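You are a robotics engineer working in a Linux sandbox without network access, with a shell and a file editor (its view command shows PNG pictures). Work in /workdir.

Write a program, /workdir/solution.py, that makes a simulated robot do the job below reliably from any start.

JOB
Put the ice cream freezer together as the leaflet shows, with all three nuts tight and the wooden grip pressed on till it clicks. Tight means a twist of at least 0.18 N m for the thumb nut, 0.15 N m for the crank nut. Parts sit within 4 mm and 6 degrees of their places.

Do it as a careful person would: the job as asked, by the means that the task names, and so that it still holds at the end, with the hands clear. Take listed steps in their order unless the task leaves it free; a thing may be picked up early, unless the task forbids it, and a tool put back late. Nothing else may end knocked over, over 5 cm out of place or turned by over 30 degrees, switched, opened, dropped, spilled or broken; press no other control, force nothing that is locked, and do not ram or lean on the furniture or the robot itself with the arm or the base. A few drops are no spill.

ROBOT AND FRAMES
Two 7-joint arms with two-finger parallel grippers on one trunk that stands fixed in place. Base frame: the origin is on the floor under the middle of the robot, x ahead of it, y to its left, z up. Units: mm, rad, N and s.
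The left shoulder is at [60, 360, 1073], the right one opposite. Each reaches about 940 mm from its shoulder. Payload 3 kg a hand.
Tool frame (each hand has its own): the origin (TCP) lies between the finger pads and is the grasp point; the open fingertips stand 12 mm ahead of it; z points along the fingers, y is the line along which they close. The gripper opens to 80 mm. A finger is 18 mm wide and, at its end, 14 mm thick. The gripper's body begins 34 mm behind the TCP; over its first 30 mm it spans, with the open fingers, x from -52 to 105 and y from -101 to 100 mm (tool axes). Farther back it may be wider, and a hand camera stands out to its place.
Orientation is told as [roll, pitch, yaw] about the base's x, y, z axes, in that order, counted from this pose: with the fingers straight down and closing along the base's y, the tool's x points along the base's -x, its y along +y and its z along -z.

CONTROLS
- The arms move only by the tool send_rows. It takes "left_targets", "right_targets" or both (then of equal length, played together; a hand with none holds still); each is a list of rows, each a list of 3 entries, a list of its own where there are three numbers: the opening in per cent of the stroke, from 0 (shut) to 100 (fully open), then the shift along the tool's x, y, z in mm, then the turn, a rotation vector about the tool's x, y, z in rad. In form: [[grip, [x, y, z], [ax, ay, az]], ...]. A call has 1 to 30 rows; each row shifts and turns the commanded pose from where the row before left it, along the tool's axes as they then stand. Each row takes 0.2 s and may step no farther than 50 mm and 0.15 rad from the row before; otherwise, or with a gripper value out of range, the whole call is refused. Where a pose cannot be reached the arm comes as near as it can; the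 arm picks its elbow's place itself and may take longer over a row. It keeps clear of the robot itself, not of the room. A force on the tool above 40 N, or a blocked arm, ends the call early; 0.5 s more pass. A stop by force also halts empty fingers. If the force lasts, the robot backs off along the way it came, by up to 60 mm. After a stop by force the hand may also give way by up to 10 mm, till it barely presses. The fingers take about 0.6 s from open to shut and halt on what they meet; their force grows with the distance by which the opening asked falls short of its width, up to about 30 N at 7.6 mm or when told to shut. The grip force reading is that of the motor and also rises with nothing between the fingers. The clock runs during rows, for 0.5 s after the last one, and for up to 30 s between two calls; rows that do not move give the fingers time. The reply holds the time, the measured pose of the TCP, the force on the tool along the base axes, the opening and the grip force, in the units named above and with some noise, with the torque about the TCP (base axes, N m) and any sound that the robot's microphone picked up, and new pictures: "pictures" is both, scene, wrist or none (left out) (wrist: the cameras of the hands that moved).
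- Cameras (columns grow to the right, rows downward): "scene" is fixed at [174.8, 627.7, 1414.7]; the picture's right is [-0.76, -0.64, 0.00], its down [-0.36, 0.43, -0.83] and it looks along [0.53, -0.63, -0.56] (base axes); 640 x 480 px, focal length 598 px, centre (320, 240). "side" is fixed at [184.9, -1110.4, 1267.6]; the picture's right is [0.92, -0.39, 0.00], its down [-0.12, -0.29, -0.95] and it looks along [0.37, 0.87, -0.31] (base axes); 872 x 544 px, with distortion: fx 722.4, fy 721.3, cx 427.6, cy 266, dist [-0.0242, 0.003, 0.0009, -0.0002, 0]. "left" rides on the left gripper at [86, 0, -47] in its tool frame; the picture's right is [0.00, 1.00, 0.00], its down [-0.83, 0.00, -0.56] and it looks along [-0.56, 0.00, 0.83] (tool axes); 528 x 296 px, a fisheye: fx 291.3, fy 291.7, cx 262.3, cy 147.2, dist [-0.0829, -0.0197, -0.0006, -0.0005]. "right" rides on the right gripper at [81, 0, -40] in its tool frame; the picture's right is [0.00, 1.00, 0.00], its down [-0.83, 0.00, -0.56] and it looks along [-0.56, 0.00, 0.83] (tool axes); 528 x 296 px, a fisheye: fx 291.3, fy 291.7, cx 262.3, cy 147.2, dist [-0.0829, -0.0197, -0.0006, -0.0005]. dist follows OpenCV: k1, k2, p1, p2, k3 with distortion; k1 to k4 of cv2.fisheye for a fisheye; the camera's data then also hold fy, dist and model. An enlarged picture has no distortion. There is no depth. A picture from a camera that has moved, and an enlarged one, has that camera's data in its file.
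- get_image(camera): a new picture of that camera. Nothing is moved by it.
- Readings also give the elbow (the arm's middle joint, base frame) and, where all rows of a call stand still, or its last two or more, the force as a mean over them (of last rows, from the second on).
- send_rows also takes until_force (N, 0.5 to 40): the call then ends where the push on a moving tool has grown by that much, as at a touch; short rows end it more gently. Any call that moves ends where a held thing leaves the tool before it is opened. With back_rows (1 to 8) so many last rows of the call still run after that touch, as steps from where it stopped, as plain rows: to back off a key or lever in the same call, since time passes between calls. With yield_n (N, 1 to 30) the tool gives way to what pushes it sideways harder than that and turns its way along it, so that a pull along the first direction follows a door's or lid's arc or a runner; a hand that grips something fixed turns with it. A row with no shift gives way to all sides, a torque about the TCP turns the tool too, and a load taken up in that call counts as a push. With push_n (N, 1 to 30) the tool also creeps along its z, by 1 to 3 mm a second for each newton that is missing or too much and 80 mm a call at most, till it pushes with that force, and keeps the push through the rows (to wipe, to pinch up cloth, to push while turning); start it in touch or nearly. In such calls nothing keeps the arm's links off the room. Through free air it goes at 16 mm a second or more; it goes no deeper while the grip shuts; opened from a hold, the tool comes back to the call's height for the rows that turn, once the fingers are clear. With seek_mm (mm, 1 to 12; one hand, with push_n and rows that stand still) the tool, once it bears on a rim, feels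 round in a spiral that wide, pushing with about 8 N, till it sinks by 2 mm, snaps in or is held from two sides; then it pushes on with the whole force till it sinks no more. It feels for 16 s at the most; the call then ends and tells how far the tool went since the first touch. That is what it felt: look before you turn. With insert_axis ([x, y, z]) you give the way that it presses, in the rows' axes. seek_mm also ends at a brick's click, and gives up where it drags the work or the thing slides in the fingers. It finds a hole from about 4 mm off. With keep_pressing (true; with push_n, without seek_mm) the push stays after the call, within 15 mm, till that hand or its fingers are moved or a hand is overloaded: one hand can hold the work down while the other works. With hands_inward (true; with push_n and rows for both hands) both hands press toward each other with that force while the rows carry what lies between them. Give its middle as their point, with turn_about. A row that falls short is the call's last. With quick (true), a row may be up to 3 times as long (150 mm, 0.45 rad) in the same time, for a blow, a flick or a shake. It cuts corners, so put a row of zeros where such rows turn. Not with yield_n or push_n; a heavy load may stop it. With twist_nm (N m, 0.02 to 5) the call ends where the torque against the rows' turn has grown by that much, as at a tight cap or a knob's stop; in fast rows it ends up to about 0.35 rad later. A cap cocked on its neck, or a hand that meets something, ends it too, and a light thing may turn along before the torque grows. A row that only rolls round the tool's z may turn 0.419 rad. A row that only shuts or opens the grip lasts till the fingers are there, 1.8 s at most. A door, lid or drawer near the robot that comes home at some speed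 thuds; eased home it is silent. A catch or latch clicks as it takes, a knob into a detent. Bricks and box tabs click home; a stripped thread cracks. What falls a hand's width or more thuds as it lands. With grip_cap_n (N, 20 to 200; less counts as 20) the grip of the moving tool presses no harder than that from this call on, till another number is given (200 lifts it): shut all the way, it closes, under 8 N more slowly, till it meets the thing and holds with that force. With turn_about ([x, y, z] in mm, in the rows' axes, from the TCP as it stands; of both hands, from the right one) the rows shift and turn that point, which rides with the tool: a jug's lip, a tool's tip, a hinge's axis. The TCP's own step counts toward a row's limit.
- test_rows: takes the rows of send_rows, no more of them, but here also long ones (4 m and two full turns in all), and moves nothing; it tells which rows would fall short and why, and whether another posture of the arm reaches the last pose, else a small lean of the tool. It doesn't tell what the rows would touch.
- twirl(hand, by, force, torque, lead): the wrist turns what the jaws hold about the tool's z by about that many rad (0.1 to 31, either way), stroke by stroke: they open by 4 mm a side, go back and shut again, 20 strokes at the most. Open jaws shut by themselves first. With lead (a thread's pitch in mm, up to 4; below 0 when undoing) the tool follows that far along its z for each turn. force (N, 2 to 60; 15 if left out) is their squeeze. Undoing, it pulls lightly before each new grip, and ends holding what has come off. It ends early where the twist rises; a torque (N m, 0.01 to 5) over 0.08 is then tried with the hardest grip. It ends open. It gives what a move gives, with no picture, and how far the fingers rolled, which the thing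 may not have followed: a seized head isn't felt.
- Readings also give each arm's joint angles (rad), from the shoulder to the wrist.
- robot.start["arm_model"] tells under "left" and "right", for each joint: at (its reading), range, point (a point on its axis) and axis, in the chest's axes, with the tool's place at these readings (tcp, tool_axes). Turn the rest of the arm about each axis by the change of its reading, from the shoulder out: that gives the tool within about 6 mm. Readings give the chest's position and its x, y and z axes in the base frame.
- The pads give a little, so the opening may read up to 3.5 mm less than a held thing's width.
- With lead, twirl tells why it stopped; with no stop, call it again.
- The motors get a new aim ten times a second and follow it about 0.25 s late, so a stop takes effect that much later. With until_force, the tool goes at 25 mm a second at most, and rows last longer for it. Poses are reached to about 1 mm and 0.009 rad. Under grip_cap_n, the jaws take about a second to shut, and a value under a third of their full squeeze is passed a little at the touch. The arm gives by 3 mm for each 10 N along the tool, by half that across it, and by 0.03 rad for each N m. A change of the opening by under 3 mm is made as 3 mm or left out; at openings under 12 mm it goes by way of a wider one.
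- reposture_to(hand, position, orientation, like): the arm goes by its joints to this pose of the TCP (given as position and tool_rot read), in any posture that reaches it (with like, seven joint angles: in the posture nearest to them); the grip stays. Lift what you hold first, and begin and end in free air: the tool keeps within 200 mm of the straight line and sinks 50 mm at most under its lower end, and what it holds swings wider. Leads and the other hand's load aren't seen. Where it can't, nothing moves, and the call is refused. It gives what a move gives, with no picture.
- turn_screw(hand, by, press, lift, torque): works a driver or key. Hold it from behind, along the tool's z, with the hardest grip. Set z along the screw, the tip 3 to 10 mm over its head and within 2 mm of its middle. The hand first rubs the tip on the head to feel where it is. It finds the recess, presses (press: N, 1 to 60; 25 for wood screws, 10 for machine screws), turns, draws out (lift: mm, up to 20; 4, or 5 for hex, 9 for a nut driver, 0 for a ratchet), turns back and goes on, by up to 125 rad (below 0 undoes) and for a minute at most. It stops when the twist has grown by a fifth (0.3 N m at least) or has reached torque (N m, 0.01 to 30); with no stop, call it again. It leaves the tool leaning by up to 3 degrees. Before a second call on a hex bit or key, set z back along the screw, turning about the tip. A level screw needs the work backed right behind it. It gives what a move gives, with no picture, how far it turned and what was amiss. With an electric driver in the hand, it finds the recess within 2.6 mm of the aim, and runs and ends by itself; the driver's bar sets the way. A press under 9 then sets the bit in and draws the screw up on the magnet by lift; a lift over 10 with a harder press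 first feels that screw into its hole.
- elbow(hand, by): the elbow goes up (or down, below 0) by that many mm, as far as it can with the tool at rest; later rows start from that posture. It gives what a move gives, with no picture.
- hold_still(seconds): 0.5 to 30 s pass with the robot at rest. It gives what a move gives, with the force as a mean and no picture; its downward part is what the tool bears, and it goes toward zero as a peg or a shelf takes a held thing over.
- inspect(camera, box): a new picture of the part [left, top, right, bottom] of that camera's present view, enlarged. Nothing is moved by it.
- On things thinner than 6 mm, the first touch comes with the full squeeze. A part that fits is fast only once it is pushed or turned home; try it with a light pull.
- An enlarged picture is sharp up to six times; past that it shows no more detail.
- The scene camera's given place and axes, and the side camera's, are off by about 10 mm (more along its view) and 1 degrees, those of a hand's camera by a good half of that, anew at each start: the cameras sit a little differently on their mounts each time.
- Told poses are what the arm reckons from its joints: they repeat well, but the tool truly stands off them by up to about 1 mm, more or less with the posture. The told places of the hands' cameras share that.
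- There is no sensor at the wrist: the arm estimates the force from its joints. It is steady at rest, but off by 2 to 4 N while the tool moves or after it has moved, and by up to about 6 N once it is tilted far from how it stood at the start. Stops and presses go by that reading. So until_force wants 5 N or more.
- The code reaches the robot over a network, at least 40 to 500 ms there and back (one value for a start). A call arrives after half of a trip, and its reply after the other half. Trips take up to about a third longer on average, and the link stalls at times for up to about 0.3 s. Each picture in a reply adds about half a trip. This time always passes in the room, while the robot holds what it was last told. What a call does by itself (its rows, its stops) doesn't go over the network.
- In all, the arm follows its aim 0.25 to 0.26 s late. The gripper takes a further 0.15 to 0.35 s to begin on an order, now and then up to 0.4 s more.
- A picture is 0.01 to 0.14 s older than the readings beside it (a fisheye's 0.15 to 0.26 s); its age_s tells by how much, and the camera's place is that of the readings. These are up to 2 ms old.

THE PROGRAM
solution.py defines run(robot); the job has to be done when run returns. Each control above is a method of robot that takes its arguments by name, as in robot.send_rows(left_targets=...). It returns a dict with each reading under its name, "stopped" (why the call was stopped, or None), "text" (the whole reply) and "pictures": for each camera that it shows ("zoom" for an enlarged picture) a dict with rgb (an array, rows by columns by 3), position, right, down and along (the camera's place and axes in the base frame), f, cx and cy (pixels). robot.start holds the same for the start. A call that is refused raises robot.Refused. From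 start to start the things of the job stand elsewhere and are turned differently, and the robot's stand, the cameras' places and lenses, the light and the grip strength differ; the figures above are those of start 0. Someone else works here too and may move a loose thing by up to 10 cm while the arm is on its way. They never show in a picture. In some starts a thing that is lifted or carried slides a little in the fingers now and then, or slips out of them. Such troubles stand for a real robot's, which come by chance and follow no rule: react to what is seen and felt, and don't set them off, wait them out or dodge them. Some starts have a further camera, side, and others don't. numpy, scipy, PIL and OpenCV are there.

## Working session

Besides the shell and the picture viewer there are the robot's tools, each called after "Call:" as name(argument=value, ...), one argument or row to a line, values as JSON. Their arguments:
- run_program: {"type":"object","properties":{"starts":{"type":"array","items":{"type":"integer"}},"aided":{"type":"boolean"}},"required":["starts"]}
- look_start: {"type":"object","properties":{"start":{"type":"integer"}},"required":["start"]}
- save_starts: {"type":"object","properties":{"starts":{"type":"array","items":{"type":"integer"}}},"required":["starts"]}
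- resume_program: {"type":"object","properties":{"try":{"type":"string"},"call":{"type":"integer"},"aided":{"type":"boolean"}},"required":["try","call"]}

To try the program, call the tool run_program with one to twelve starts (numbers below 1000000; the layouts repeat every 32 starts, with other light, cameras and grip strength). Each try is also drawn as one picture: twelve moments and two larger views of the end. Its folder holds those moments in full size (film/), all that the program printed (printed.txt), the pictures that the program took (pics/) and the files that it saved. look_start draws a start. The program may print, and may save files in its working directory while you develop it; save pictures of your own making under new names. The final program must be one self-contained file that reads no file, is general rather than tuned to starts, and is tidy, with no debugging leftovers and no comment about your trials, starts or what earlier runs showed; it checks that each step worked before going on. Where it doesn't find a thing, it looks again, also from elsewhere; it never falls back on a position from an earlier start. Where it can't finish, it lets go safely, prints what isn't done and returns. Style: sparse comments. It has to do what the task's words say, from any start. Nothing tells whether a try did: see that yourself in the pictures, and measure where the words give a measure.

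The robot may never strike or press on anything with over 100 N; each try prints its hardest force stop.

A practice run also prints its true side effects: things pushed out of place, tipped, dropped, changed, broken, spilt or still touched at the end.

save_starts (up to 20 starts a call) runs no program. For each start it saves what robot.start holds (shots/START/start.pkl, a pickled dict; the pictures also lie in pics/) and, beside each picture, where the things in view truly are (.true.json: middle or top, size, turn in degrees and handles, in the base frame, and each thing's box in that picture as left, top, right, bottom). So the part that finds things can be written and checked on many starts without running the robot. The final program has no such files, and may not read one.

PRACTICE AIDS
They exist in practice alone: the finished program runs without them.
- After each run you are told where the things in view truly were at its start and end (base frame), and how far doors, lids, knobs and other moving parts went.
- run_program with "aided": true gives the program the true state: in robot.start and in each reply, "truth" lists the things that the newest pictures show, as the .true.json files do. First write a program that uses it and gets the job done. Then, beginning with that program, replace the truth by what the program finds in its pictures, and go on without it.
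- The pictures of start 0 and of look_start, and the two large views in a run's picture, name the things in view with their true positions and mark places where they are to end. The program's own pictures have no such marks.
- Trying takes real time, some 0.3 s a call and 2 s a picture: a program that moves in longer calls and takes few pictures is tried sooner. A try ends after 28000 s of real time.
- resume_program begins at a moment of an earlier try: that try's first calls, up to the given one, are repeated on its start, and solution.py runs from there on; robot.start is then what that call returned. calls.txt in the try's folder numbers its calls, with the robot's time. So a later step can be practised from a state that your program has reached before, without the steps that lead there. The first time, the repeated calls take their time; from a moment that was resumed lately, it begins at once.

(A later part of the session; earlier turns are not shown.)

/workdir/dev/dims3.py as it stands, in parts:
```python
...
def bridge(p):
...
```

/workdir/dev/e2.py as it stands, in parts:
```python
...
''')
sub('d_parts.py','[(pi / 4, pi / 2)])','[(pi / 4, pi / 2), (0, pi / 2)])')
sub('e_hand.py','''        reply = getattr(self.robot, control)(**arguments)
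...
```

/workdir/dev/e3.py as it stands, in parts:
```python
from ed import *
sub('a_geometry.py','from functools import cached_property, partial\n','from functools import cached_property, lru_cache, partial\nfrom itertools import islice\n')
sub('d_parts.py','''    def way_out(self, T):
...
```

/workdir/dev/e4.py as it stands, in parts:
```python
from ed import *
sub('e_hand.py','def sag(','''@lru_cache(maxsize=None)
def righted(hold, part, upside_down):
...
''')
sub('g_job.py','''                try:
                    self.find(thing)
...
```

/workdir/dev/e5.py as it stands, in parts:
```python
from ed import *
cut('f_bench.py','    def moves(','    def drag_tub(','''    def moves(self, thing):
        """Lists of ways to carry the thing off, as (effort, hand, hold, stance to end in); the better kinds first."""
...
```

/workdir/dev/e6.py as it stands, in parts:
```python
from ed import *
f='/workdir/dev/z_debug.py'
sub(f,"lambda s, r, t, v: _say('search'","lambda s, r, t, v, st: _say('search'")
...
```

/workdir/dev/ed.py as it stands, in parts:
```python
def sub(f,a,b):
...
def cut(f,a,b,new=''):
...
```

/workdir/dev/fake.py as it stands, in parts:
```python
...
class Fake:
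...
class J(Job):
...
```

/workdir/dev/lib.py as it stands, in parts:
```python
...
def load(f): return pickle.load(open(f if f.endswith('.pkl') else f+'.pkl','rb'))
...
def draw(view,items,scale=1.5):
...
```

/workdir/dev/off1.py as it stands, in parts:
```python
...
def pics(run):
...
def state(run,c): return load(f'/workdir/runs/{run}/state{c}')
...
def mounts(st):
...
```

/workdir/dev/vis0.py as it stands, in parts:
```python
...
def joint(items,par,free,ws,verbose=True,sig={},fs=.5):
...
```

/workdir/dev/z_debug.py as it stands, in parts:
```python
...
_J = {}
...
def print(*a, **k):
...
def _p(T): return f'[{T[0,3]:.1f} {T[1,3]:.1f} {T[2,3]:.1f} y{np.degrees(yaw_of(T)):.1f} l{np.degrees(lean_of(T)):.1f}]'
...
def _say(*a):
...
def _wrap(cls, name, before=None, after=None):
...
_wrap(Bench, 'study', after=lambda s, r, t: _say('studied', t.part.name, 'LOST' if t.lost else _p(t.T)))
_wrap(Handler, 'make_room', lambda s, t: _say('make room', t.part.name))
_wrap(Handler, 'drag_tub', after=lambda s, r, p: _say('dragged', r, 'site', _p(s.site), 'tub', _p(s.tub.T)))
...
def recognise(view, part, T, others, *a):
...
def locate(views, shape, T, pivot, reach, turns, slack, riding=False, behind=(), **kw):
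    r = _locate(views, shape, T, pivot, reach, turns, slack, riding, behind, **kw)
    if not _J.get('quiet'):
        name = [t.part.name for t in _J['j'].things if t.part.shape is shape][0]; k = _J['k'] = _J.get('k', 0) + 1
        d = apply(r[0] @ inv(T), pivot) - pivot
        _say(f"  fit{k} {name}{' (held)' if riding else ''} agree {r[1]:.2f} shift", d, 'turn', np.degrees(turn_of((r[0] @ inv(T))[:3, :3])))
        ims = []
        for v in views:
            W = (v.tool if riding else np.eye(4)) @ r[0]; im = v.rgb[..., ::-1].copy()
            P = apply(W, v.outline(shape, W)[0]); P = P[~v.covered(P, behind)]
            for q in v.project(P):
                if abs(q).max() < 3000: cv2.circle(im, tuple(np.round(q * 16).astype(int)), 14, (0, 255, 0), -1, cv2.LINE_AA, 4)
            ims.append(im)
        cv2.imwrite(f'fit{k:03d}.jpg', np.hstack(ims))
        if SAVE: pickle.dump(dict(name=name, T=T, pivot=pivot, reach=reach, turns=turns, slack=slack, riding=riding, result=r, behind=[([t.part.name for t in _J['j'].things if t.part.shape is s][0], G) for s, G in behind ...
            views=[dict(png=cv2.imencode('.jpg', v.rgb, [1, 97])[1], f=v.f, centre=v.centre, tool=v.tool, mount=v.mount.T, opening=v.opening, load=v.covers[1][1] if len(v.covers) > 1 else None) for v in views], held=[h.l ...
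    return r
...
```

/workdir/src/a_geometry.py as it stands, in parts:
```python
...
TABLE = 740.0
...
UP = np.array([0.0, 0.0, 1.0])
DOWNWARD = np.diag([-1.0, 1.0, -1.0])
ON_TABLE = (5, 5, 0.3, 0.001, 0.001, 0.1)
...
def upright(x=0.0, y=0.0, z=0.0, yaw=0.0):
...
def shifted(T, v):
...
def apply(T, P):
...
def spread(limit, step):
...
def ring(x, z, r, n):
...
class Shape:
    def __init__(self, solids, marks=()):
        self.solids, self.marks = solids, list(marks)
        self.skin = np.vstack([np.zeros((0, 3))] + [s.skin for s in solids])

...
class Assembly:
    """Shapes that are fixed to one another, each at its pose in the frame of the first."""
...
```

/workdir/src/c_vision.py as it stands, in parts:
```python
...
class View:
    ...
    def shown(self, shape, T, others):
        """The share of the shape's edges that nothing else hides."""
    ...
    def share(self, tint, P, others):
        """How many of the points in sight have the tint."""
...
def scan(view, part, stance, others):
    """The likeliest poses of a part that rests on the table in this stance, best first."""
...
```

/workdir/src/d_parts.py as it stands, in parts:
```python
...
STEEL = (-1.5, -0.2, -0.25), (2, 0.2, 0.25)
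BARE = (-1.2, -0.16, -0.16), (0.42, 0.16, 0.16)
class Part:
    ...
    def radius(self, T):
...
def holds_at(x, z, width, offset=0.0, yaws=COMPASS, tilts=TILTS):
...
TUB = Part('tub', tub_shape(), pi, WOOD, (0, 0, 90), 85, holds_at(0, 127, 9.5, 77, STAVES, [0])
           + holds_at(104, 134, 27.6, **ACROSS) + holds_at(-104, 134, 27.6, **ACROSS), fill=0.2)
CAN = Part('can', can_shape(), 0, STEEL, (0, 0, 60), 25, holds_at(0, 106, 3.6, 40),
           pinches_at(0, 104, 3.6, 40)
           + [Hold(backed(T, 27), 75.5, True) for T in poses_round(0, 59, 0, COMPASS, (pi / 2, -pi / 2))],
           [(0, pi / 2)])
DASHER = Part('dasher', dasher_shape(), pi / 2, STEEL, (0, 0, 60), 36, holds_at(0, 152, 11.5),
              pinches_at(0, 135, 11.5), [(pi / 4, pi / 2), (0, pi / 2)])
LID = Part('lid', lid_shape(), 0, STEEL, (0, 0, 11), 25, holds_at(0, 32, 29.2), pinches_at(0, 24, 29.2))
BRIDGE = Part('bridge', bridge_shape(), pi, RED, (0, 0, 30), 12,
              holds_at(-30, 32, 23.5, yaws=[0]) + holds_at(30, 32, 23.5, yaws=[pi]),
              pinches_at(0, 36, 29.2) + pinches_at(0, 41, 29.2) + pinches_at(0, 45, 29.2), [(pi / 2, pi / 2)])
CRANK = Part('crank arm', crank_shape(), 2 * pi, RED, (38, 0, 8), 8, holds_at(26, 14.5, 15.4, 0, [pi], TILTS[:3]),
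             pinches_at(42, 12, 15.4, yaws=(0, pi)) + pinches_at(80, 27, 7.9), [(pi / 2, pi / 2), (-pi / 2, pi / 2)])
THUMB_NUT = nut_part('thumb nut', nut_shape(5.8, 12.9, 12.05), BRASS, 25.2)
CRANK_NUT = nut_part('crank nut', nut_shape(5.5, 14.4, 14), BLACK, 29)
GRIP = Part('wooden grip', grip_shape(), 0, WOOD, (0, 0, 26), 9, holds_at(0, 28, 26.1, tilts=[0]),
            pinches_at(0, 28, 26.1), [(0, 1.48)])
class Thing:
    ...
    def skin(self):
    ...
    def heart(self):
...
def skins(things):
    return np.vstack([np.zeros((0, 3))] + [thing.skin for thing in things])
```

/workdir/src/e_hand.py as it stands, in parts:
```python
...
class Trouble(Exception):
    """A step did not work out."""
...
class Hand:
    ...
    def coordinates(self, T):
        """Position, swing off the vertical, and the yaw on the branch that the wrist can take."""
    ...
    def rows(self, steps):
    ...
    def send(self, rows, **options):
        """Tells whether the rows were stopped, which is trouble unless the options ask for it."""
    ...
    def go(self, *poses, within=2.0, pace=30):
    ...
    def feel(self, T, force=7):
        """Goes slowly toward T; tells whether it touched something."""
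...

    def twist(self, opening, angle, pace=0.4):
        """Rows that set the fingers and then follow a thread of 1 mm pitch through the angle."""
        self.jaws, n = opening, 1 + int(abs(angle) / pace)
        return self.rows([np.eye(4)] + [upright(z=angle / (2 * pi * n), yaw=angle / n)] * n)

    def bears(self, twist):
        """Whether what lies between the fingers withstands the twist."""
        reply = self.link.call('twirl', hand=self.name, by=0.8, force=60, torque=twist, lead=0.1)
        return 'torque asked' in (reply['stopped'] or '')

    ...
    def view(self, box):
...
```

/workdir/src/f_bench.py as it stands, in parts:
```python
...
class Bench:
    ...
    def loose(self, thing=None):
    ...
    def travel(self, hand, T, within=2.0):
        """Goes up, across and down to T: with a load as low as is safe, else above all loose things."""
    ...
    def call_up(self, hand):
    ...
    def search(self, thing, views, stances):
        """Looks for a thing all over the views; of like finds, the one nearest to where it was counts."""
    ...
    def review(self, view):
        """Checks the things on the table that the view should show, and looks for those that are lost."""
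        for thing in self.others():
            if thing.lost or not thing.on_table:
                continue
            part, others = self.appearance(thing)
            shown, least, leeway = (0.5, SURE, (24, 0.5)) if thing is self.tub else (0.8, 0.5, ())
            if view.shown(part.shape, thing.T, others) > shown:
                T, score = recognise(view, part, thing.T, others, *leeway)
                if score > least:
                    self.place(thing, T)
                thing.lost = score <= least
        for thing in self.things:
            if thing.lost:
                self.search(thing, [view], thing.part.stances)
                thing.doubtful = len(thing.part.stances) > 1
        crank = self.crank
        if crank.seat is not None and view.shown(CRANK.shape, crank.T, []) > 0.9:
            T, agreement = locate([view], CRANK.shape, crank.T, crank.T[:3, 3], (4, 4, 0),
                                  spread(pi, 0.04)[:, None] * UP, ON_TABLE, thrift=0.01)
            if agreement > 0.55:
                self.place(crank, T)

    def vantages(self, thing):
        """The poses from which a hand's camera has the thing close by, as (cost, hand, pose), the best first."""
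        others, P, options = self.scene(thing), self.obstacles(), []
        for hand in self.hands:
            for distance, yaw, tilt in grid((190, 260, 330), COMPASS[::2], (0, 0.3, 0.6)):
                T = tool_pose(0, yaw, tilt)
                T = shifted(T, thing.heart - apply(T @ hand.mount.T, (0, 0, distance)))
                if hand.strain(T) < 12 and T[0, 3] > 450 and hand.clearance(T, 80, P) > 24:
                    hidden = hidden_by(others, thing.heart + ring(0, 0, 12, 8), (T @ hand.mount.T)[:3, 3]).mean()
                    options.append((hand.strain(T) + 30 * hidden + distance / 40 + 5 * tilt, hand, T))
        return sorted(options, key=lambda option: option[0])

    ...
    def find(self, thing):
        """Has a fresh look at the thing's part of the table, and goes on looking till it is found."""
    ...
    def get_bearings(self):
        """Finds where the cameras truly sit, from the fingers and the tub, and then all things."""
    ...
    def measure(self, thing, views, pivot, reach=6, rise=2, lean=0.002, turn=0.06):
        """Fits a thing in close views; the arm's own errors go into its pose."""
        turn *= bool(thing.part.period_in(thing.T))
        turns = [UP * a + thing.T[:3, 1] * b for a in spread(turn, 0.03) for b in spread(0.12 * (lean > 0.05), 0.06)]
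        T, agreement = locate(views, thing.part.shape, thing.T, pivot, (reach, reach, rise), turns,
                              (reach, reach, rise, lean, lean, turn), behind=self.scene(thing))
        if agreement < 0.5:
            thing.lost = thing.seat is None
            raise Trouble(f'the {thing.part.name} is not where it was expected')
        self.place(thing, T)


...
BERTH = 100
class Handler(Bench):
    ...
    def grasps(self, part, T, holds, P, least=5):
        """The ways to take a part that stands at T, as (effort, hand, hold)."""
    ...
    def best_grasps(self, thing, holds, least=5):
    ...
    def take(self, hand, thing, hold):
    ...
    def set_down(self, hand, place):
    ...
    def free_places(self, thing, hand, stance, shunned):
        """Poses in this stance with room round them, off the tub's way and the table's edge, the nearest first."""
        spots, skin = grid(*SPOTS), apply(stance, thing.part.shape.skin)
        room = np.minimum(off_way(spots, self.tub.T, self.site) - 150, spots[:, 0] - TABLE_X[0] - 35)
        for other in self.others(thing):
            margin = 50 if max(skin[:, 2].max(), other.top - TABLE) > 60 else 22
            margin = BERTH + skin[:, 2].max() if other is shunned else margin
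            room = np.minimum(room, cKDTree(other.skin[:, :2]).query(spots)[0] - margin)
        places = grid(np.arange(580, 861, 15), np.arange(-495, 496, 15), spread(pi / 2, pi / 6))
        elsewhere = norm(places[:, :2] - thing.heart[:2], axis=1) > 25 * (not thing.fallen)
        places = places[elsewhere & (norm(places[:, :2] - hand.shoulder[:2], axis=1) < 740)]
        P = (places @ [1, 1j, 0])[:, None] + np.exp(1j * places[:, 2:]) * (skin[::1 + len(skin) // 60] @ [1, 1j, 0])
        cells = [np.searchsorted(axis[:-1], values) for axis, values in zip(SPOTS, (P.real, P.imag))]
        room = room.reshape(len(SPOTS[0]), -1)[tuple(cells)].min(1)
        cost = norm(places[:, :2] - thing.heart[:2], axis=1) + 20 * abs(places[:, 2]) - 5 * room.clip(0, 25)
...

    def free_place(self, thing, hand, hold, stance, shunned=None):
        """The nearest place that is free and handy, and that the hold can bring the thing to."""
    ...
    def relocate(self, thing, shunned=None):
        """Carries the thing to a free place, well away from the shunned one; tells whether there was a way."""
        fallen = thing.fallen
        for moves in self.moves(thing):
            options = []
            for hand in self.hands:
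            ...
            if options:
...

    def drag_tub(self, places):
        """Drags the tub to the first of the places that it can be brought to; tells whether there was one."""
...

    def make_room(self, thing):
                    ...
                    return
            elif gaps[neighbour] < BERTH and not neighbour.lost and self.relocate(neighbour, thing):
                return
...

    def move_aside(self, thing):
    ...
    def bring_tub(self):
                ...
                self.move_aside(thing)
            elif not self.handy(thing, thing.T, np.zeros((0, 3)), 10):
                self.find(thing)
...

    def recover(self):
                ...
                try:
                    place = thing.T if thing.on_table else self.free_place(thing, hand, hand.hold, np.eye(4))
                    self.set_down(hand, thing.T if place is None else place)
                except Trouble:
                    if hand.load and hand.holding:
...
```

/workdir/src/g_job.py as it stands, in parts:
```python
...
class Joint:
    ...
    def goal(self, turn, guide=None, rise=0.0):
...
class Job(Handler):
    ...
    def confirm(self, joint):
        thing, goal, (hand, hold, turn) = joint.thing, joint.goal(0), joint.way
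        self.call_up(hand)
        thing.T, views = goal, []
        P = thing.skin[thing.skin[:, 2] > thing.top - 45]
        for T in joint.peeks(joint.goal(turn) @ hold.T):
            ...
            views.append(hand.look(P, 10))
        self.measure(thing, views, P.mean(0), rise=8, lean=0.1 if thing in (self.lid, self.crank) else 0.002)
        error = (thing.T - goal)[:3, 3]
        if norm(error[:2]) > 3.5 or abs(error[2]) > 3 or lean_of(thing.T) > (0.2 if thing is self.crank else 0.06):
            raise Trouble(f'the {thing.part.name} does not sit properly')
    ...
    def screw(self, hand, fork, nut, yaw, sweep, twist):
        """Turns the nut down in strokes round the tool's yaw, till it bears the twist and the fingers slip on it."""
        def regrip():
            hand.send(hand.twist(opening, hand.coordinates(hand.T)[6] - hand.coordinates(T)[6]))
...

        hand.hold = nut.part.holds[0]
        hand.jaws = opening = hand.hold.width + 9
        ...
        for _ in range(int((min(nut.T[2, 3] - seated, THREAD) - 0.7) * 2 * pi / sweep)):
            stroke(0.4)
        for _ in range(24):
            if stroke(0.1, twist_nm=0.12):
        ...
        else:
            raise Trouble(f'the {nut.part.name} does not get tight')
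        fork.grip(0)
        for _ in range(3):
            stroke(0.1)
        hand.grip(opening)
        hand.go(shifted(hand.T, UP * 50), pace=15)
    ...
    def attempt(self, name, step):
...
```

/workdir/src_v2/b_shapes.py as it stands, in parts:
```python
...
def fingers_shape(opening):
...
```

```bash
cd /workdir/dev; grep -E "search (bridge|can) |studied" ../runs/036_start77/log.txt ../runs/036_start69/log.txt | cut -c1-140; sed -n '/mounting the can/,/mounting the dasher/p' ../runs/036_start69/log.txt | cut -c1-150 | grep -v "  fit"; python3 - <<'E'
from ed import *
cut('e_hand.py','    def twist(self, opening, angle, pace=0.4):','    def bears(','''    def twist(self, opening, angle, sink, pace=0.4):
        """Rows that set the fingers, and then roll through the angle while the tool goes down by `sink`."""
        self.jaws, n = opening, 1 + int(abs(angle) / pace)
        return self.rows([np.eye(4)] + [upright(z=sink / n, yaw=angle / n)] * n)

''')
cut('g_job.py','        def regrip():','        hand.hold = nut.part.holds[0]','''        def rewind():
            *_, height, _, _, _, angle = hand.coordinates(hand.T) - hand.coordinates(T)
            return hand.twist(opening, angle, height)

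        def stroke(pace):
            return hand.twist(0, sweep, sweep / (2 * pi), pace)

        def turn(rows, **options):
            stopped = hand.send(rows, **options)
            if not hand.holding:
                raise Trouble(f'the fingers missed the {nut.part.name}')
            return stopped

''')
cut('g_job.py','''            stroke(0.4)
''','''        else:
            raise Trouble(f'the {nut.part.name} does not get tight')''','''            turn(rewind() + stroke(0.4))
        for _ in range(24):
            turn(rewind() + hand.twist(0, 0, 0))
            if turn(stroke(0.12)[1:], twist_nm=twist):
                hand.send(rewind())
                if hand.bears(twist + 0.01):
                    break
''')
sub('g_job.py','''        for _ in range(3):
            stroke(0.1)
''','''        for _ in range(2):
            turn(rewind() + stroke(0.12))
''')
sub('g_job.py','''        error = (thing.T - goal)[:3, 3]
''','''        if thing is self.grip:
            # The crank turns freely under it.
            x, y, _ = (thing.T - self.crank.T)[:3, 3]
            self.place(self.crank, upright(*self.crank.T[:3, 3], np.arctan2(y, x)))
        error = (thing.T - joint.goal(0))[:3, 3]
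''')
sub('g_job.py','''        thing, goal, (hand, hold, turn) = joint.thing, joint.goal(0), joint.way
        self.call_up(hand)
        thing.T, views = goal, []
''','''        thing, (hand, hold, turn) = joint.thing, joint.way
        self.call_up(hand)
        thing.T, views = joint.goal(0), []
''')
sub('g_job.py','''self.measure(thing, views, P.mean(0), rise=8, lean=0.1 if thing in (self.lid, self.crank) else 0.002)''','''self.measure(thing, views, P.mean(0), 10, 8, lean=0.1 if thing in (self.lid, self.crank) else 0.002)''')
# crank: looked for round its hub only when it is lost
cut('f_bench.py','''        for thing in self.things:
            if thing.lost:
                self.search(thing, [view], thing.part.stances)''','    def vantages(','''        for thing in self.things:
            if thing.lost and thing is self.crank and thing.seat is not None:
                self.follow_crank(view)
            elif thing.lost:
                self.search(thing, [view], thing.part.stances)
                thing.doubtful = len(thing.part.stances) > 1

    def follow_crank(self, view):
        """Finds which way the mounted crank points."""
        crank = self.crank
        shape = Assembly([(t.part.shape, inv(crank.T) @ t.T) for t in (crank, self.grip) if t.seat is not None])
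        others = [(t.part.shape, t.T) for t in [self.crank_nut] if t.seat is not None]
        T, agreement = locate([view], shape, crank.T, crank.T[:3, 3], (4, 4, 0), spread(pi, 0.04)[:, None] * UP,
                              ON_TABLE, behind=others, thrift=0.01)
        if agreement > 0.55 and view.shown(shape, T, []) > 0.9:
            self.place(crank, T)

''')
sub('f_bench.py','thing.lost = thing.seat is None\n','thing.lost = thing.seat is None or thing is self.crank\n')
# shunned points
sub('f_bench.py','''            margin = BERTH + skin[:, 2].max() if other is shunned else margin
            room = np.minimum(room, cKDTree(other.skin[:, :2]).query(spots)[0] - margin)
''','''            room = np.minimum(room, cKDTree(other.skin[:, :2]).query(spots)[0] - margin)
        if shunned is not None:
            room = np.minimum(room, cKDTree(shunned[:, :2]).query(spots)[0] - BERTH - skin[:, 2].max())
''')
sub('f_bench.py','self.relocate(neighbour, thing):','self.relocate(neighbour, thing.skin):')
sub('f_bench.py','''        """Carries the thing to a free place, well away from the shunned one; tells whether there was a way."""
        fallen = thing.fallen
''','''        """Carries the thing to a free place, well away from the shunned points; tells whether there was a way."""
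        if self.beyond_reach(thing):
            self.fetch(thing)
        fallen = thing.fallen
''')
sub('f_bench.py','''    def drag_tub(self, places):''','''    def beyond_reach(self, thing):
        return not any(self.grasps(thing.part, thing.T, thing.part.holds + thing.part.pinches, NOTHING))

    def lanes(self, bridge):
        """Ways to push the crank arm under the bridge and draw it back, as (effort, hand, hold, pose, pull)."""
        P = skins(t for t in self.others() if t.seat is not None)
        for effort, hand, hold in self.best_grasps(self.crank, PIN_HOLDS):
            x, y, _ = bridge.heart - hand.shoulder
            pull = np.hypot(x, y) - 850
            for swerve in spread(0.45, 0.15):
                T = upright(*bridge.heart[:2], TABLE + 7, np.arctan2(y, x) + pi + swerve)
                extra = max(self.effort(hand, hold, T @ upright(back) @ hold.T, P) for back in (0, pull + 50))
                if extra < np.inf and cKDTree(P).query(bridge.skin + pull * T[:3, 0])[0].min() > 8:
                    yield effort + extra + 30 * abs(swerve), hand, hold, T, pull

    def fetch(self, thing):
        """Brings the bridge in from beyond reach: the crank arm, held by its pin, lifts it under the arch."""
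        crank = self.crank
        if thing is not self.bridge or thing.fallen:
            raise Trouble(f'the {thing.part.name} is out of reach')
        lane = None if crank.fallen else min(self.lanes(thing), key=lambda option: option[0], default=None)
        if lane is None:
            self.move_aside(crank)
            raise Trouble('there was no way to fetch the bridge')
        _, hand, hold, T, pull = lane
        way = T[:3, 0]
        swept = np.vstack([thing.skin + pull * way, T[:3, 3] + np.arange(0, pull + 270, 10)[:, None] * way])
        for other in self.loose():
            gap = cKDTree(swept[:, :2]).query(other.skin[:, :2])[0].min()
            if other not in (thing, crank) and gap < 2 * (other.top - TABLE):
                self.relocate(other, swept)
        self.take(hand, crank, hold)
        T = T @ inv(hand.carried)
        self.travel(hand, shifted(T, 50 * way), within=1)
        thing.lost = True
        if not hand.feel(T):
            lift = 15 * UP
            hand.go(*[shifted(T, step) for step in (lift, lift + pull * way, pull * way)], pace=4)
            thing.T = shifted(thing.T, pull * way)
        hand.go(shifted(T, (pull + 50) * way), pace=8)
        self.put_away(hand)
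        self.find(thing)

    def put_away(self, hand):
        thing = hand.load
        place = self.free_place(thing, hand, hand.hold, np.eye(4))
        self.set_down(hand, thing.T if place is None else place)

    def drag_tub(self, places):''')
sub('f_bench.py','''                    place = thing.T if thing.on_table else self.free_place(thing, hand, hand.hold, np.eye(4))
                    self.set_down(hand, thing.T if place is None else place)
''','''                    self.set_down(hand, thing.T) if thing.on_table else self.put_away(hand)
''')
sub('f_bench.py','thing.T, np.zeros((0, 3)), 10):','thing.T, NOTHING, 10):')
sub('a_geometry.py','''DOWNWARD =''','''NOTHING = np.zeros((0, 3))
DOWNWARD =''')
sub('a_geometry.py','np.vstack([np.zeros((0, 3))] + [s.skin','np.vstack([NOTHING] + [s.skin')
sub('d_parts.py','np.vstack([np.zeros((0, 3))] + [thing','np.vstack([NOTHING] + [thing')
sub('d_parts.py','''THUMB_NUT = ''','''PIN_HOLDS = holds_at(80, 31, 7.9, 0, [pi], (0.4, 0.5)) + holds_at(80, 31, 7.9, 0, [0], (-0.5, -0.8))
THUMB_NUT = ''')
s=open('z_debug.py').read()
s=s.replace("name = [t.part.name for t in _J['j'].things if t.part.shape is shape][0];","name = ([t.part.name for t in _J['j'].things if t.part.shape is shape] + ['assembly'])[0];")
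s=s.replace("_wrap(Handler, 'make_room',","_wrap(Handler, 'fetch', lambda s, t: _say('fetch', _p(t.T)), lambda s, r, t: _say('fetched', _p(t.T)))\n_wrap(Handler, 'make_room',")
open('z_debug.py','w').write(s)
E
cat > tfar.py <<'E'
import sys; a=sys.argv[1:]; sys.argv=['x']
src=open('/workdir/dev/fake.py').read().split("if __name__")[0]; exec(src)
for k,x,y in eval(a[0]):
    R=Fake(k%32); R.k=k%32; R.rng=random.Random(k); R.log=[]; R.pending={}; R.mounting=R.inserting=False; R.target=None; R.looks=0; R.step=''; R.drop=None
    j=R.job=J(R); j.get_bearings(); j.bridge.T[:2,3]=x,y
    t0=time.process_time(); ok=j.attempt('drawing',j.bring_tub)
    _p(k,x,y,round(np.hypot(x-60,y+360)),ok,'%.0fs'%(time.process_time()-t0),'; '.join(R.log)[:400],dict(R.hits),j.bridge.heart,flush=True)
E
python3 tfar.py "[(14,955,-160),(14,1000,-250),(8,990,-200),(8,1015,-300),(19,980,-330)]" > /tmp/f1.txt 2>&1 & python3 tfar.py "[(27,990,-240),(24,980,-190),(15,1000,-258),(20,975,-240),(26,970,-290)]" > /tmp/f2.txt 2>&1; wait; cat /tmp/f1.txt /tmp/f2.txt
```

```text
../runs/036_start77/log.txt:60 c29 search bridge [870.4 -284.8 740.0 y-72.5 l0.0] 0.91
../runs/036_start77/log.txt:60 c29 search can [781.4 226.8 740.0 y0.0 l0.0] 0.98
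../runs/036_start77/log.txt:129 c47 search bridge [831.8 -229.7 740.0 y-72.0 l0.0] 0.88
../runs/036_start77/log.txt:162 c57 studied bridge [833.2 -229.5 740.9 y-71.7 l0.0]
../runs/036_start69/log.txt:67 c29 search bridge [848.2 -247.0 740.0 y82.6 l0.0] 0.92
../runs/036_start69/log.txt:67 c29 search can [857.8 269.6 740.0 y0.3 l0.0] 0.86
../runs/036_start69/log.txt:276 c103 search can [906.5 290.4 781.0 y-74.1 l90.0] 0.72
../runs/036_start69/log.txt:314 c112 studied can LOST
../runs/036_start69/log.txt:330 c116 search can [1000.5 -117.2 781.0 y-83.9 l90.0] 0.65
../runs/036_start69/log.txt:359 c122 studied can LOST
../runs/036_start69/log.txt:374 c126 search can [957.3 117.0 781.0 y-17.2 l90.0] 0.72
../runs/036_start69/log.txt:400 c132 studied can LOST
../runs/036_start69/log.txt:415 c136 search can [968.7 -124.5 781.0 y-73.4 l90.0] 0.79
../runs/036_start69/log.txt:441 c142 studied can LOST
../runs/036_start69/log.txt:458 c146 search can [961.4 59.1 781.0 y103.8 l90.0] 0.67
../runs/036_start69/log.txt:494 c152 studied can LOST
../runs/036_start69/log.txt:511 c156 search can [928.0 331.8 740.0 y-0.0 l0.0] 0.83
../runs/036_start69/log.txt:546 c163 studied can [927.2 324.6 741.0 y-70.6 l0.0]
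../runs/036_start69/log.txt:1548 c672 studied crank nut [573.5 -270.0 739.7 y-36.0 l0.0]
227 c86 ===== mounting the can 23:45:19 90
244 c90 take left can [857.4 269.9 740.0 y0.3 l0.0] tool [817.5 269.7 846.0 y-89.7 l0.0]
262 c96 !!! While mounting the can: the can is not where it was expected.
276 c103 search can [906.5 290.4 781.0 y-74.1 l90.0] 0.72
276 c103   tub at [668.6 0.1 740.0 y-83.9 l0.0]
314 c112 studied can LOST
330 c116 search can [1000.5 -117.2 781.0 y-83.9 l90.0] 0.65
359 c122 studied can LOST
374 c126 search can [957.3 117.0 781.0 y-17.2 l90.0] 0.72
400 c132 studied can LOST
415 c136 search can [968.7 -124.5 781.0 y-73.4 l90.0] 0.79
441 c142 studied can LOST
458 c146 search can [961.4 59.1 781.0 y103.8 l90.0] 0.67
458 c146 search crank nut [909.2 162.6 756.0 y-147.5 l180.0] 0.74
494 c152 studied can LOST
511 c156 search can [928.0 331.8 740.0 y-0.0 l0.0] 0.83
546 c163 studied can [927.2 324.6 741.0 y-70.6 l0.0]
546 c163 take left can [927.2 324.6 741.0 y-70.6 l0.0] tool [904.6 357.6 847.0 y-145.6 l17.2]
574 c174   feel free [903.9 358.1 846.4 y-145.4 l17.4] off [-0.1   1.01 -0.2 ] F [1.1 0.6 0. ] o 19.4
579 c179   held 3.7 [-0.1 -1.5  0.8] [-0.2 0.3 -0.3 y0.0 l0.1]
590 c188   in hand [-1.7 1.3 0.2 y0.2 l0.3] goals [668.9 0.3 760.3 y-9.1 l0.0]
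602 c194   feel TOUCH [630.2 -4.6 866.7 y-84.3 l17.1] off [-0.33  0.13  4.63] F [ 0.9 -0.6  2.4] o 3.7
611 c202   confirmed [-1.03 -0.38  0.38] [667.9 -0.1 760.7 y-84.1 l0.0]
611 c202 ===== mounting the dasher 23:55:53 251
14 955 -160 917 True 14s l:dasher up12 d37; r:wooden grip up12 d172; r:crank arm(23) up12 d63; r:bridge(22) up87 d126 lean0 tilt22; l:tub {'drawing: crank arm-bridge': 5} [ 775. -225.  770.]
14 1000 -250 946 True 10s r:wooden grip up12 d155; r:crank arm(29) up12 d62; r:bridge(22) up57 d134 lean0 tilt22; l:tub {'drawing: crank arm-bridge': 9} [ 775. -225.  770.]
8 990 -200 944 True 24s r:crank arm up12 d74; !While drawing: there was no way to fetch the bridge.; r:wooden grip up12 d165; r:crank nut up12 d137; r:crank arm(23) up12 d33; r:bridge(22) up72 d124 lean0 tilt22; r:thumb nut up12 d152; l:tub {'drawing: crank arm-bridge': 7} [ 775. -195.  770.]
8 1015 -300 957 True 18s r:crank arm up12 d74; !While drawing: there was no way to fetch the bridge.; r:wooden grip up12 d121; r:crank nut up12 d190; r:crank arm(46) up72 d68; r:bridge(32) up72 d174; r:thumb nut up72 d151; l:tub {'drawing: crank arm-bridge': 9} [ 790. -435.  770.]
19 980 -330 920 True 20s r:wooden grip up12 d95; r:crank nut up12 d169; r:crank arm(23) up12 d62; r:bridge(22) up12 d123 lean0 tilt22; r:thumb nut(15) up12 d72 lean0 tilt15; l:tub {'drawing: crank arm-bridge': 7} [ 790. -360.  770.]
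27 990 -240 938 True 22s l:dasher up12 d98; r:wooden grip up12 d107; r:crank arm(23) up57 d135; r:bridge(23) up27 d168 lean0 tilt23; r:thumb nut up12 d62; l:thumb nut up12 d69; l:tub {'drawing: crank arm-bridge': 6} [ 790. -375.  770.]
24 980 -190 936 True 10s r:thumb nut up12 d145; r:wooden grip up12 d147; r:crank arm(23) up12 d88; r:bridge(22) up27 d266 lean0 tilt22; r:tub {'drawing: crank arm-bridge': 5} [ 790. -450.  770.]
15 1000 -258 946 True 15s r:crank arm up12 d25; !While drawing: there was no way to fetch the bridge.; r:wooden grip up12 d101; r:crank arm(29) up57 d10; r:bridge(22) up12 d116 lean0 tilt23; r:thumb nut up27 d146; l:tub {'drawing: crank arm-bridge': 7} [ 790. -285.  770.]
20 975 -240 923 True 17s r:wooden grip up12 d149; r:crank nut up12 d162; r:crank arm(23) up57 d53; r:bridge(32) up12 d130; l:thumb nut up12 d37; l:tub {'drawing: crank arm-bridge': 7} [ 790. -315.  770.]
26 970 -290 913 True 17s r:wooden grip up12 d231; r:crank arm(23) up12 d63; r:bridge(22) up12 d142 lean0 tilt22; r:thumb nut up27 d163; l:tub {'drawing: crank arm-bridge': 6} [ 790. -375.  770.]
```

```bash
cd /workdir/dev; cat > t69.py <<'E'
exec(open('/workdir/dev/off1.py').read())
run='036_start69'; st=state(run,86); M=mounts(st)
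parts=[TUB, BRIDGE, LID, CAN, CRANK, THUMB_NUT, THUMB_NUT, DASHER, GRIP, CRANK_NUT]
others=[(p.shape,T) for p,(T,_,_) in zip(parts,st['things']) if p is not CAN]
true=upright(927.2,324.6,740)
ims=[]
for c in (103,116,126,136,146,156):
    j=json.load(open(f'/workdir/runs/{run}/pics/'+pics(run)[c][:-3]+'json'))
    v=view(run,c,M[0 if j['position'][1]>0 else 1]); v.covers.append((fingers_shape(80)[0],v.tool))
    T,s=recognise(v,CAN,true,others)
    body=apply(true,CAN.heart+.85*(CAN.shape.skin-CAN.heart)); around=ring(0,0,50,40)+[927,324,740]
    C=scan(v,CAN,CAN.stances[0],others)
    print(c,np.round(j['position']),'score',round(s,2),'shown',round(v.shown(CAN.shape,true,others),2),'tint',round(v.share(STEEL,body,others),2),'bare',round(v.share(BARE,around,[*others,(CAN.shape,true)]),2),[G[:2,3].round() for G in C[:6]])
    im=draw(v,[(CAN.shape,T)],1); ims.append(im)
cv2.imwrite('/tmp/a.png',np.vstack([np.hstack(ims[:3]),np.hstack(ims[3:])]))
E
python3 t69.py | sed 's/array//g'
```

```text
103 [ 596.   61. 1157.] score 0.19 shown 0.14 tint 1.0 bare 1.0 [([957., 136.]), ([772., 312.]), ([990., -91.]), ([ 929., -105.]), ([ 897., -309.]), ([883., -12.])]
116 [ 616. -229. 1153.] score 0.0 shown 0.0 tint 0.0 bare 0.0 [([943., 131.]), ([967.,  90.]), ([990., -64.]), ([897.,  80.]), ([ 980., -193.]), ([572.,  76.])]
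126 [ 545.  390. 1154.] score 0.89 shown 1.0 tint 1.0 bare 0.93 [([925., 326.]), ([990.,  99.]), ([758., 405.]), ([577., 136.]), ([776., 210.]), ([577., 201.])]
136 [ 546. -389. 1154.] score 0.0 shown 0.0 tint 0.0 bare 0.0 [([1008., -198.]), ([ 985., -193.]), ([1008., -203.]), ([572., -82.]), ([ 985., -439.]), ([ 934., -212.])]
146 [ 595.   60. 1155.] score 0.24 shown 0.15 tint 1.0 bare 1.0 [([962., 136.]), ([990., -91.]), ([ 976., -161.]), ([772., 312.]), ([892., 108.]), ([878.,  25.])]
156 [ 597.  -60. 1152.] score 0.84 shown 0.49 tint 1.0 bare 1.0 [([925., 326.]), ([976.,  39.]), ([ 925., -119.]), ([971., 113.]), ([985., -40.]), ([1008.,  127.])]
```

View /tmp/a.png

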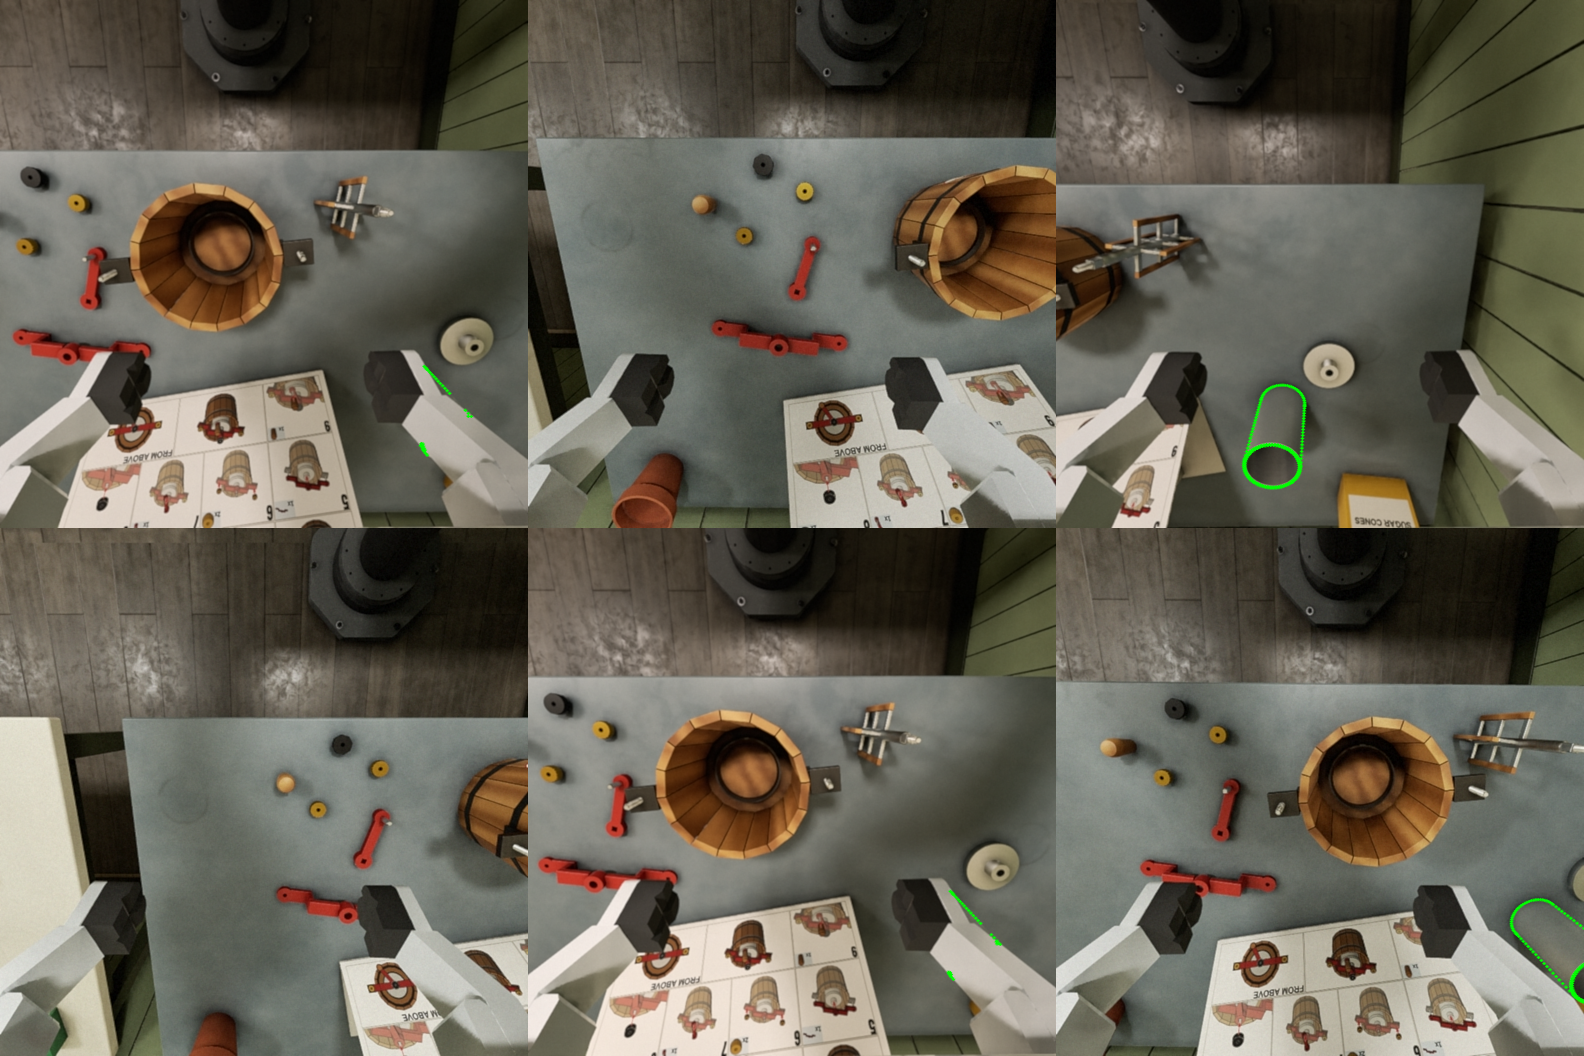

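```bash
cd /workdir/dev; cat > t69.py <<'E'
exec(open('/workdir/dev/off1.py').read())
run='036_start69'; st=state(run,86); M=mounts(st)
parts=[TUB, BRIDGE, LID, CAN, CRANK, THUMB_NUT, THUMB_NUT, DASHER, GRIP, CRANK_NUT]
others=[(p.shape,T) for p,(T,_,_) in zip(parts,st['things']) if p is not CAN]
for c in (107,126,146):
    j=json.load(open(f'/workdir/runs/{run}/pics/'+pics(run)[c][:-3]+'json'))
    v=view(run,c,M[0 if j['position'][1]>0 else 1]); v.covers.append((fingers_shape(80)[0],v.tool))
    for stc in CAN.stances:
      for G in scan(v,CAN,stc,others)[:4]:
        T,s=recognise(v,CAN,G,others); part=CAN; radius=CAN.radius(T)
        body = apply(T, part.heart + 0.85 * (part.shape.skin - part.heart)); around = ring(0, 0, radius + 9, 40) + [*apply(T, part.heart)[:2], TABLE]
        print(c,G[:3,3].round(),T[:3,3].round(),'score',round(s,2),'shown',round(v.shown(CAN.shape,T,others),2),'tint',round(v.share(STEEL,body,others),2),'bare',round(v.share(BARE,around,[*others,(CAN.shape,T)]),2))
E
python3 t69.py | sed 's/array//g'; grep -n "" ../runs/036_start69/calls.txt | sed -n 118,130p
```

```text
118:118 352.9 s hold_still
119:119 353.2 s inspect
120:120 357.4 s send_rows
121:121 358.6 s hold_still
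122:122 358.9 s inspect
123:123 371.2 s send_rows
124:124 373.2 s send_rows
125:125 374.5 s hold_still
126:126 374.8 s inspect
127:127 393.6 s send_rows
128:128 394.8 s hold_still
129:129 395.1 s inspect
130:130 398.9 s send_rowsTraceback (most recent call last):
  File "/workdir/dev/t69.py", line 6, in <module>
    j=json.load(open(f'/workdir/runs/{run}/pics/'+pics(run)[c][:-3]+'json'))
                                                  ~~~~~~~~~^^^
KeyError: 107
```

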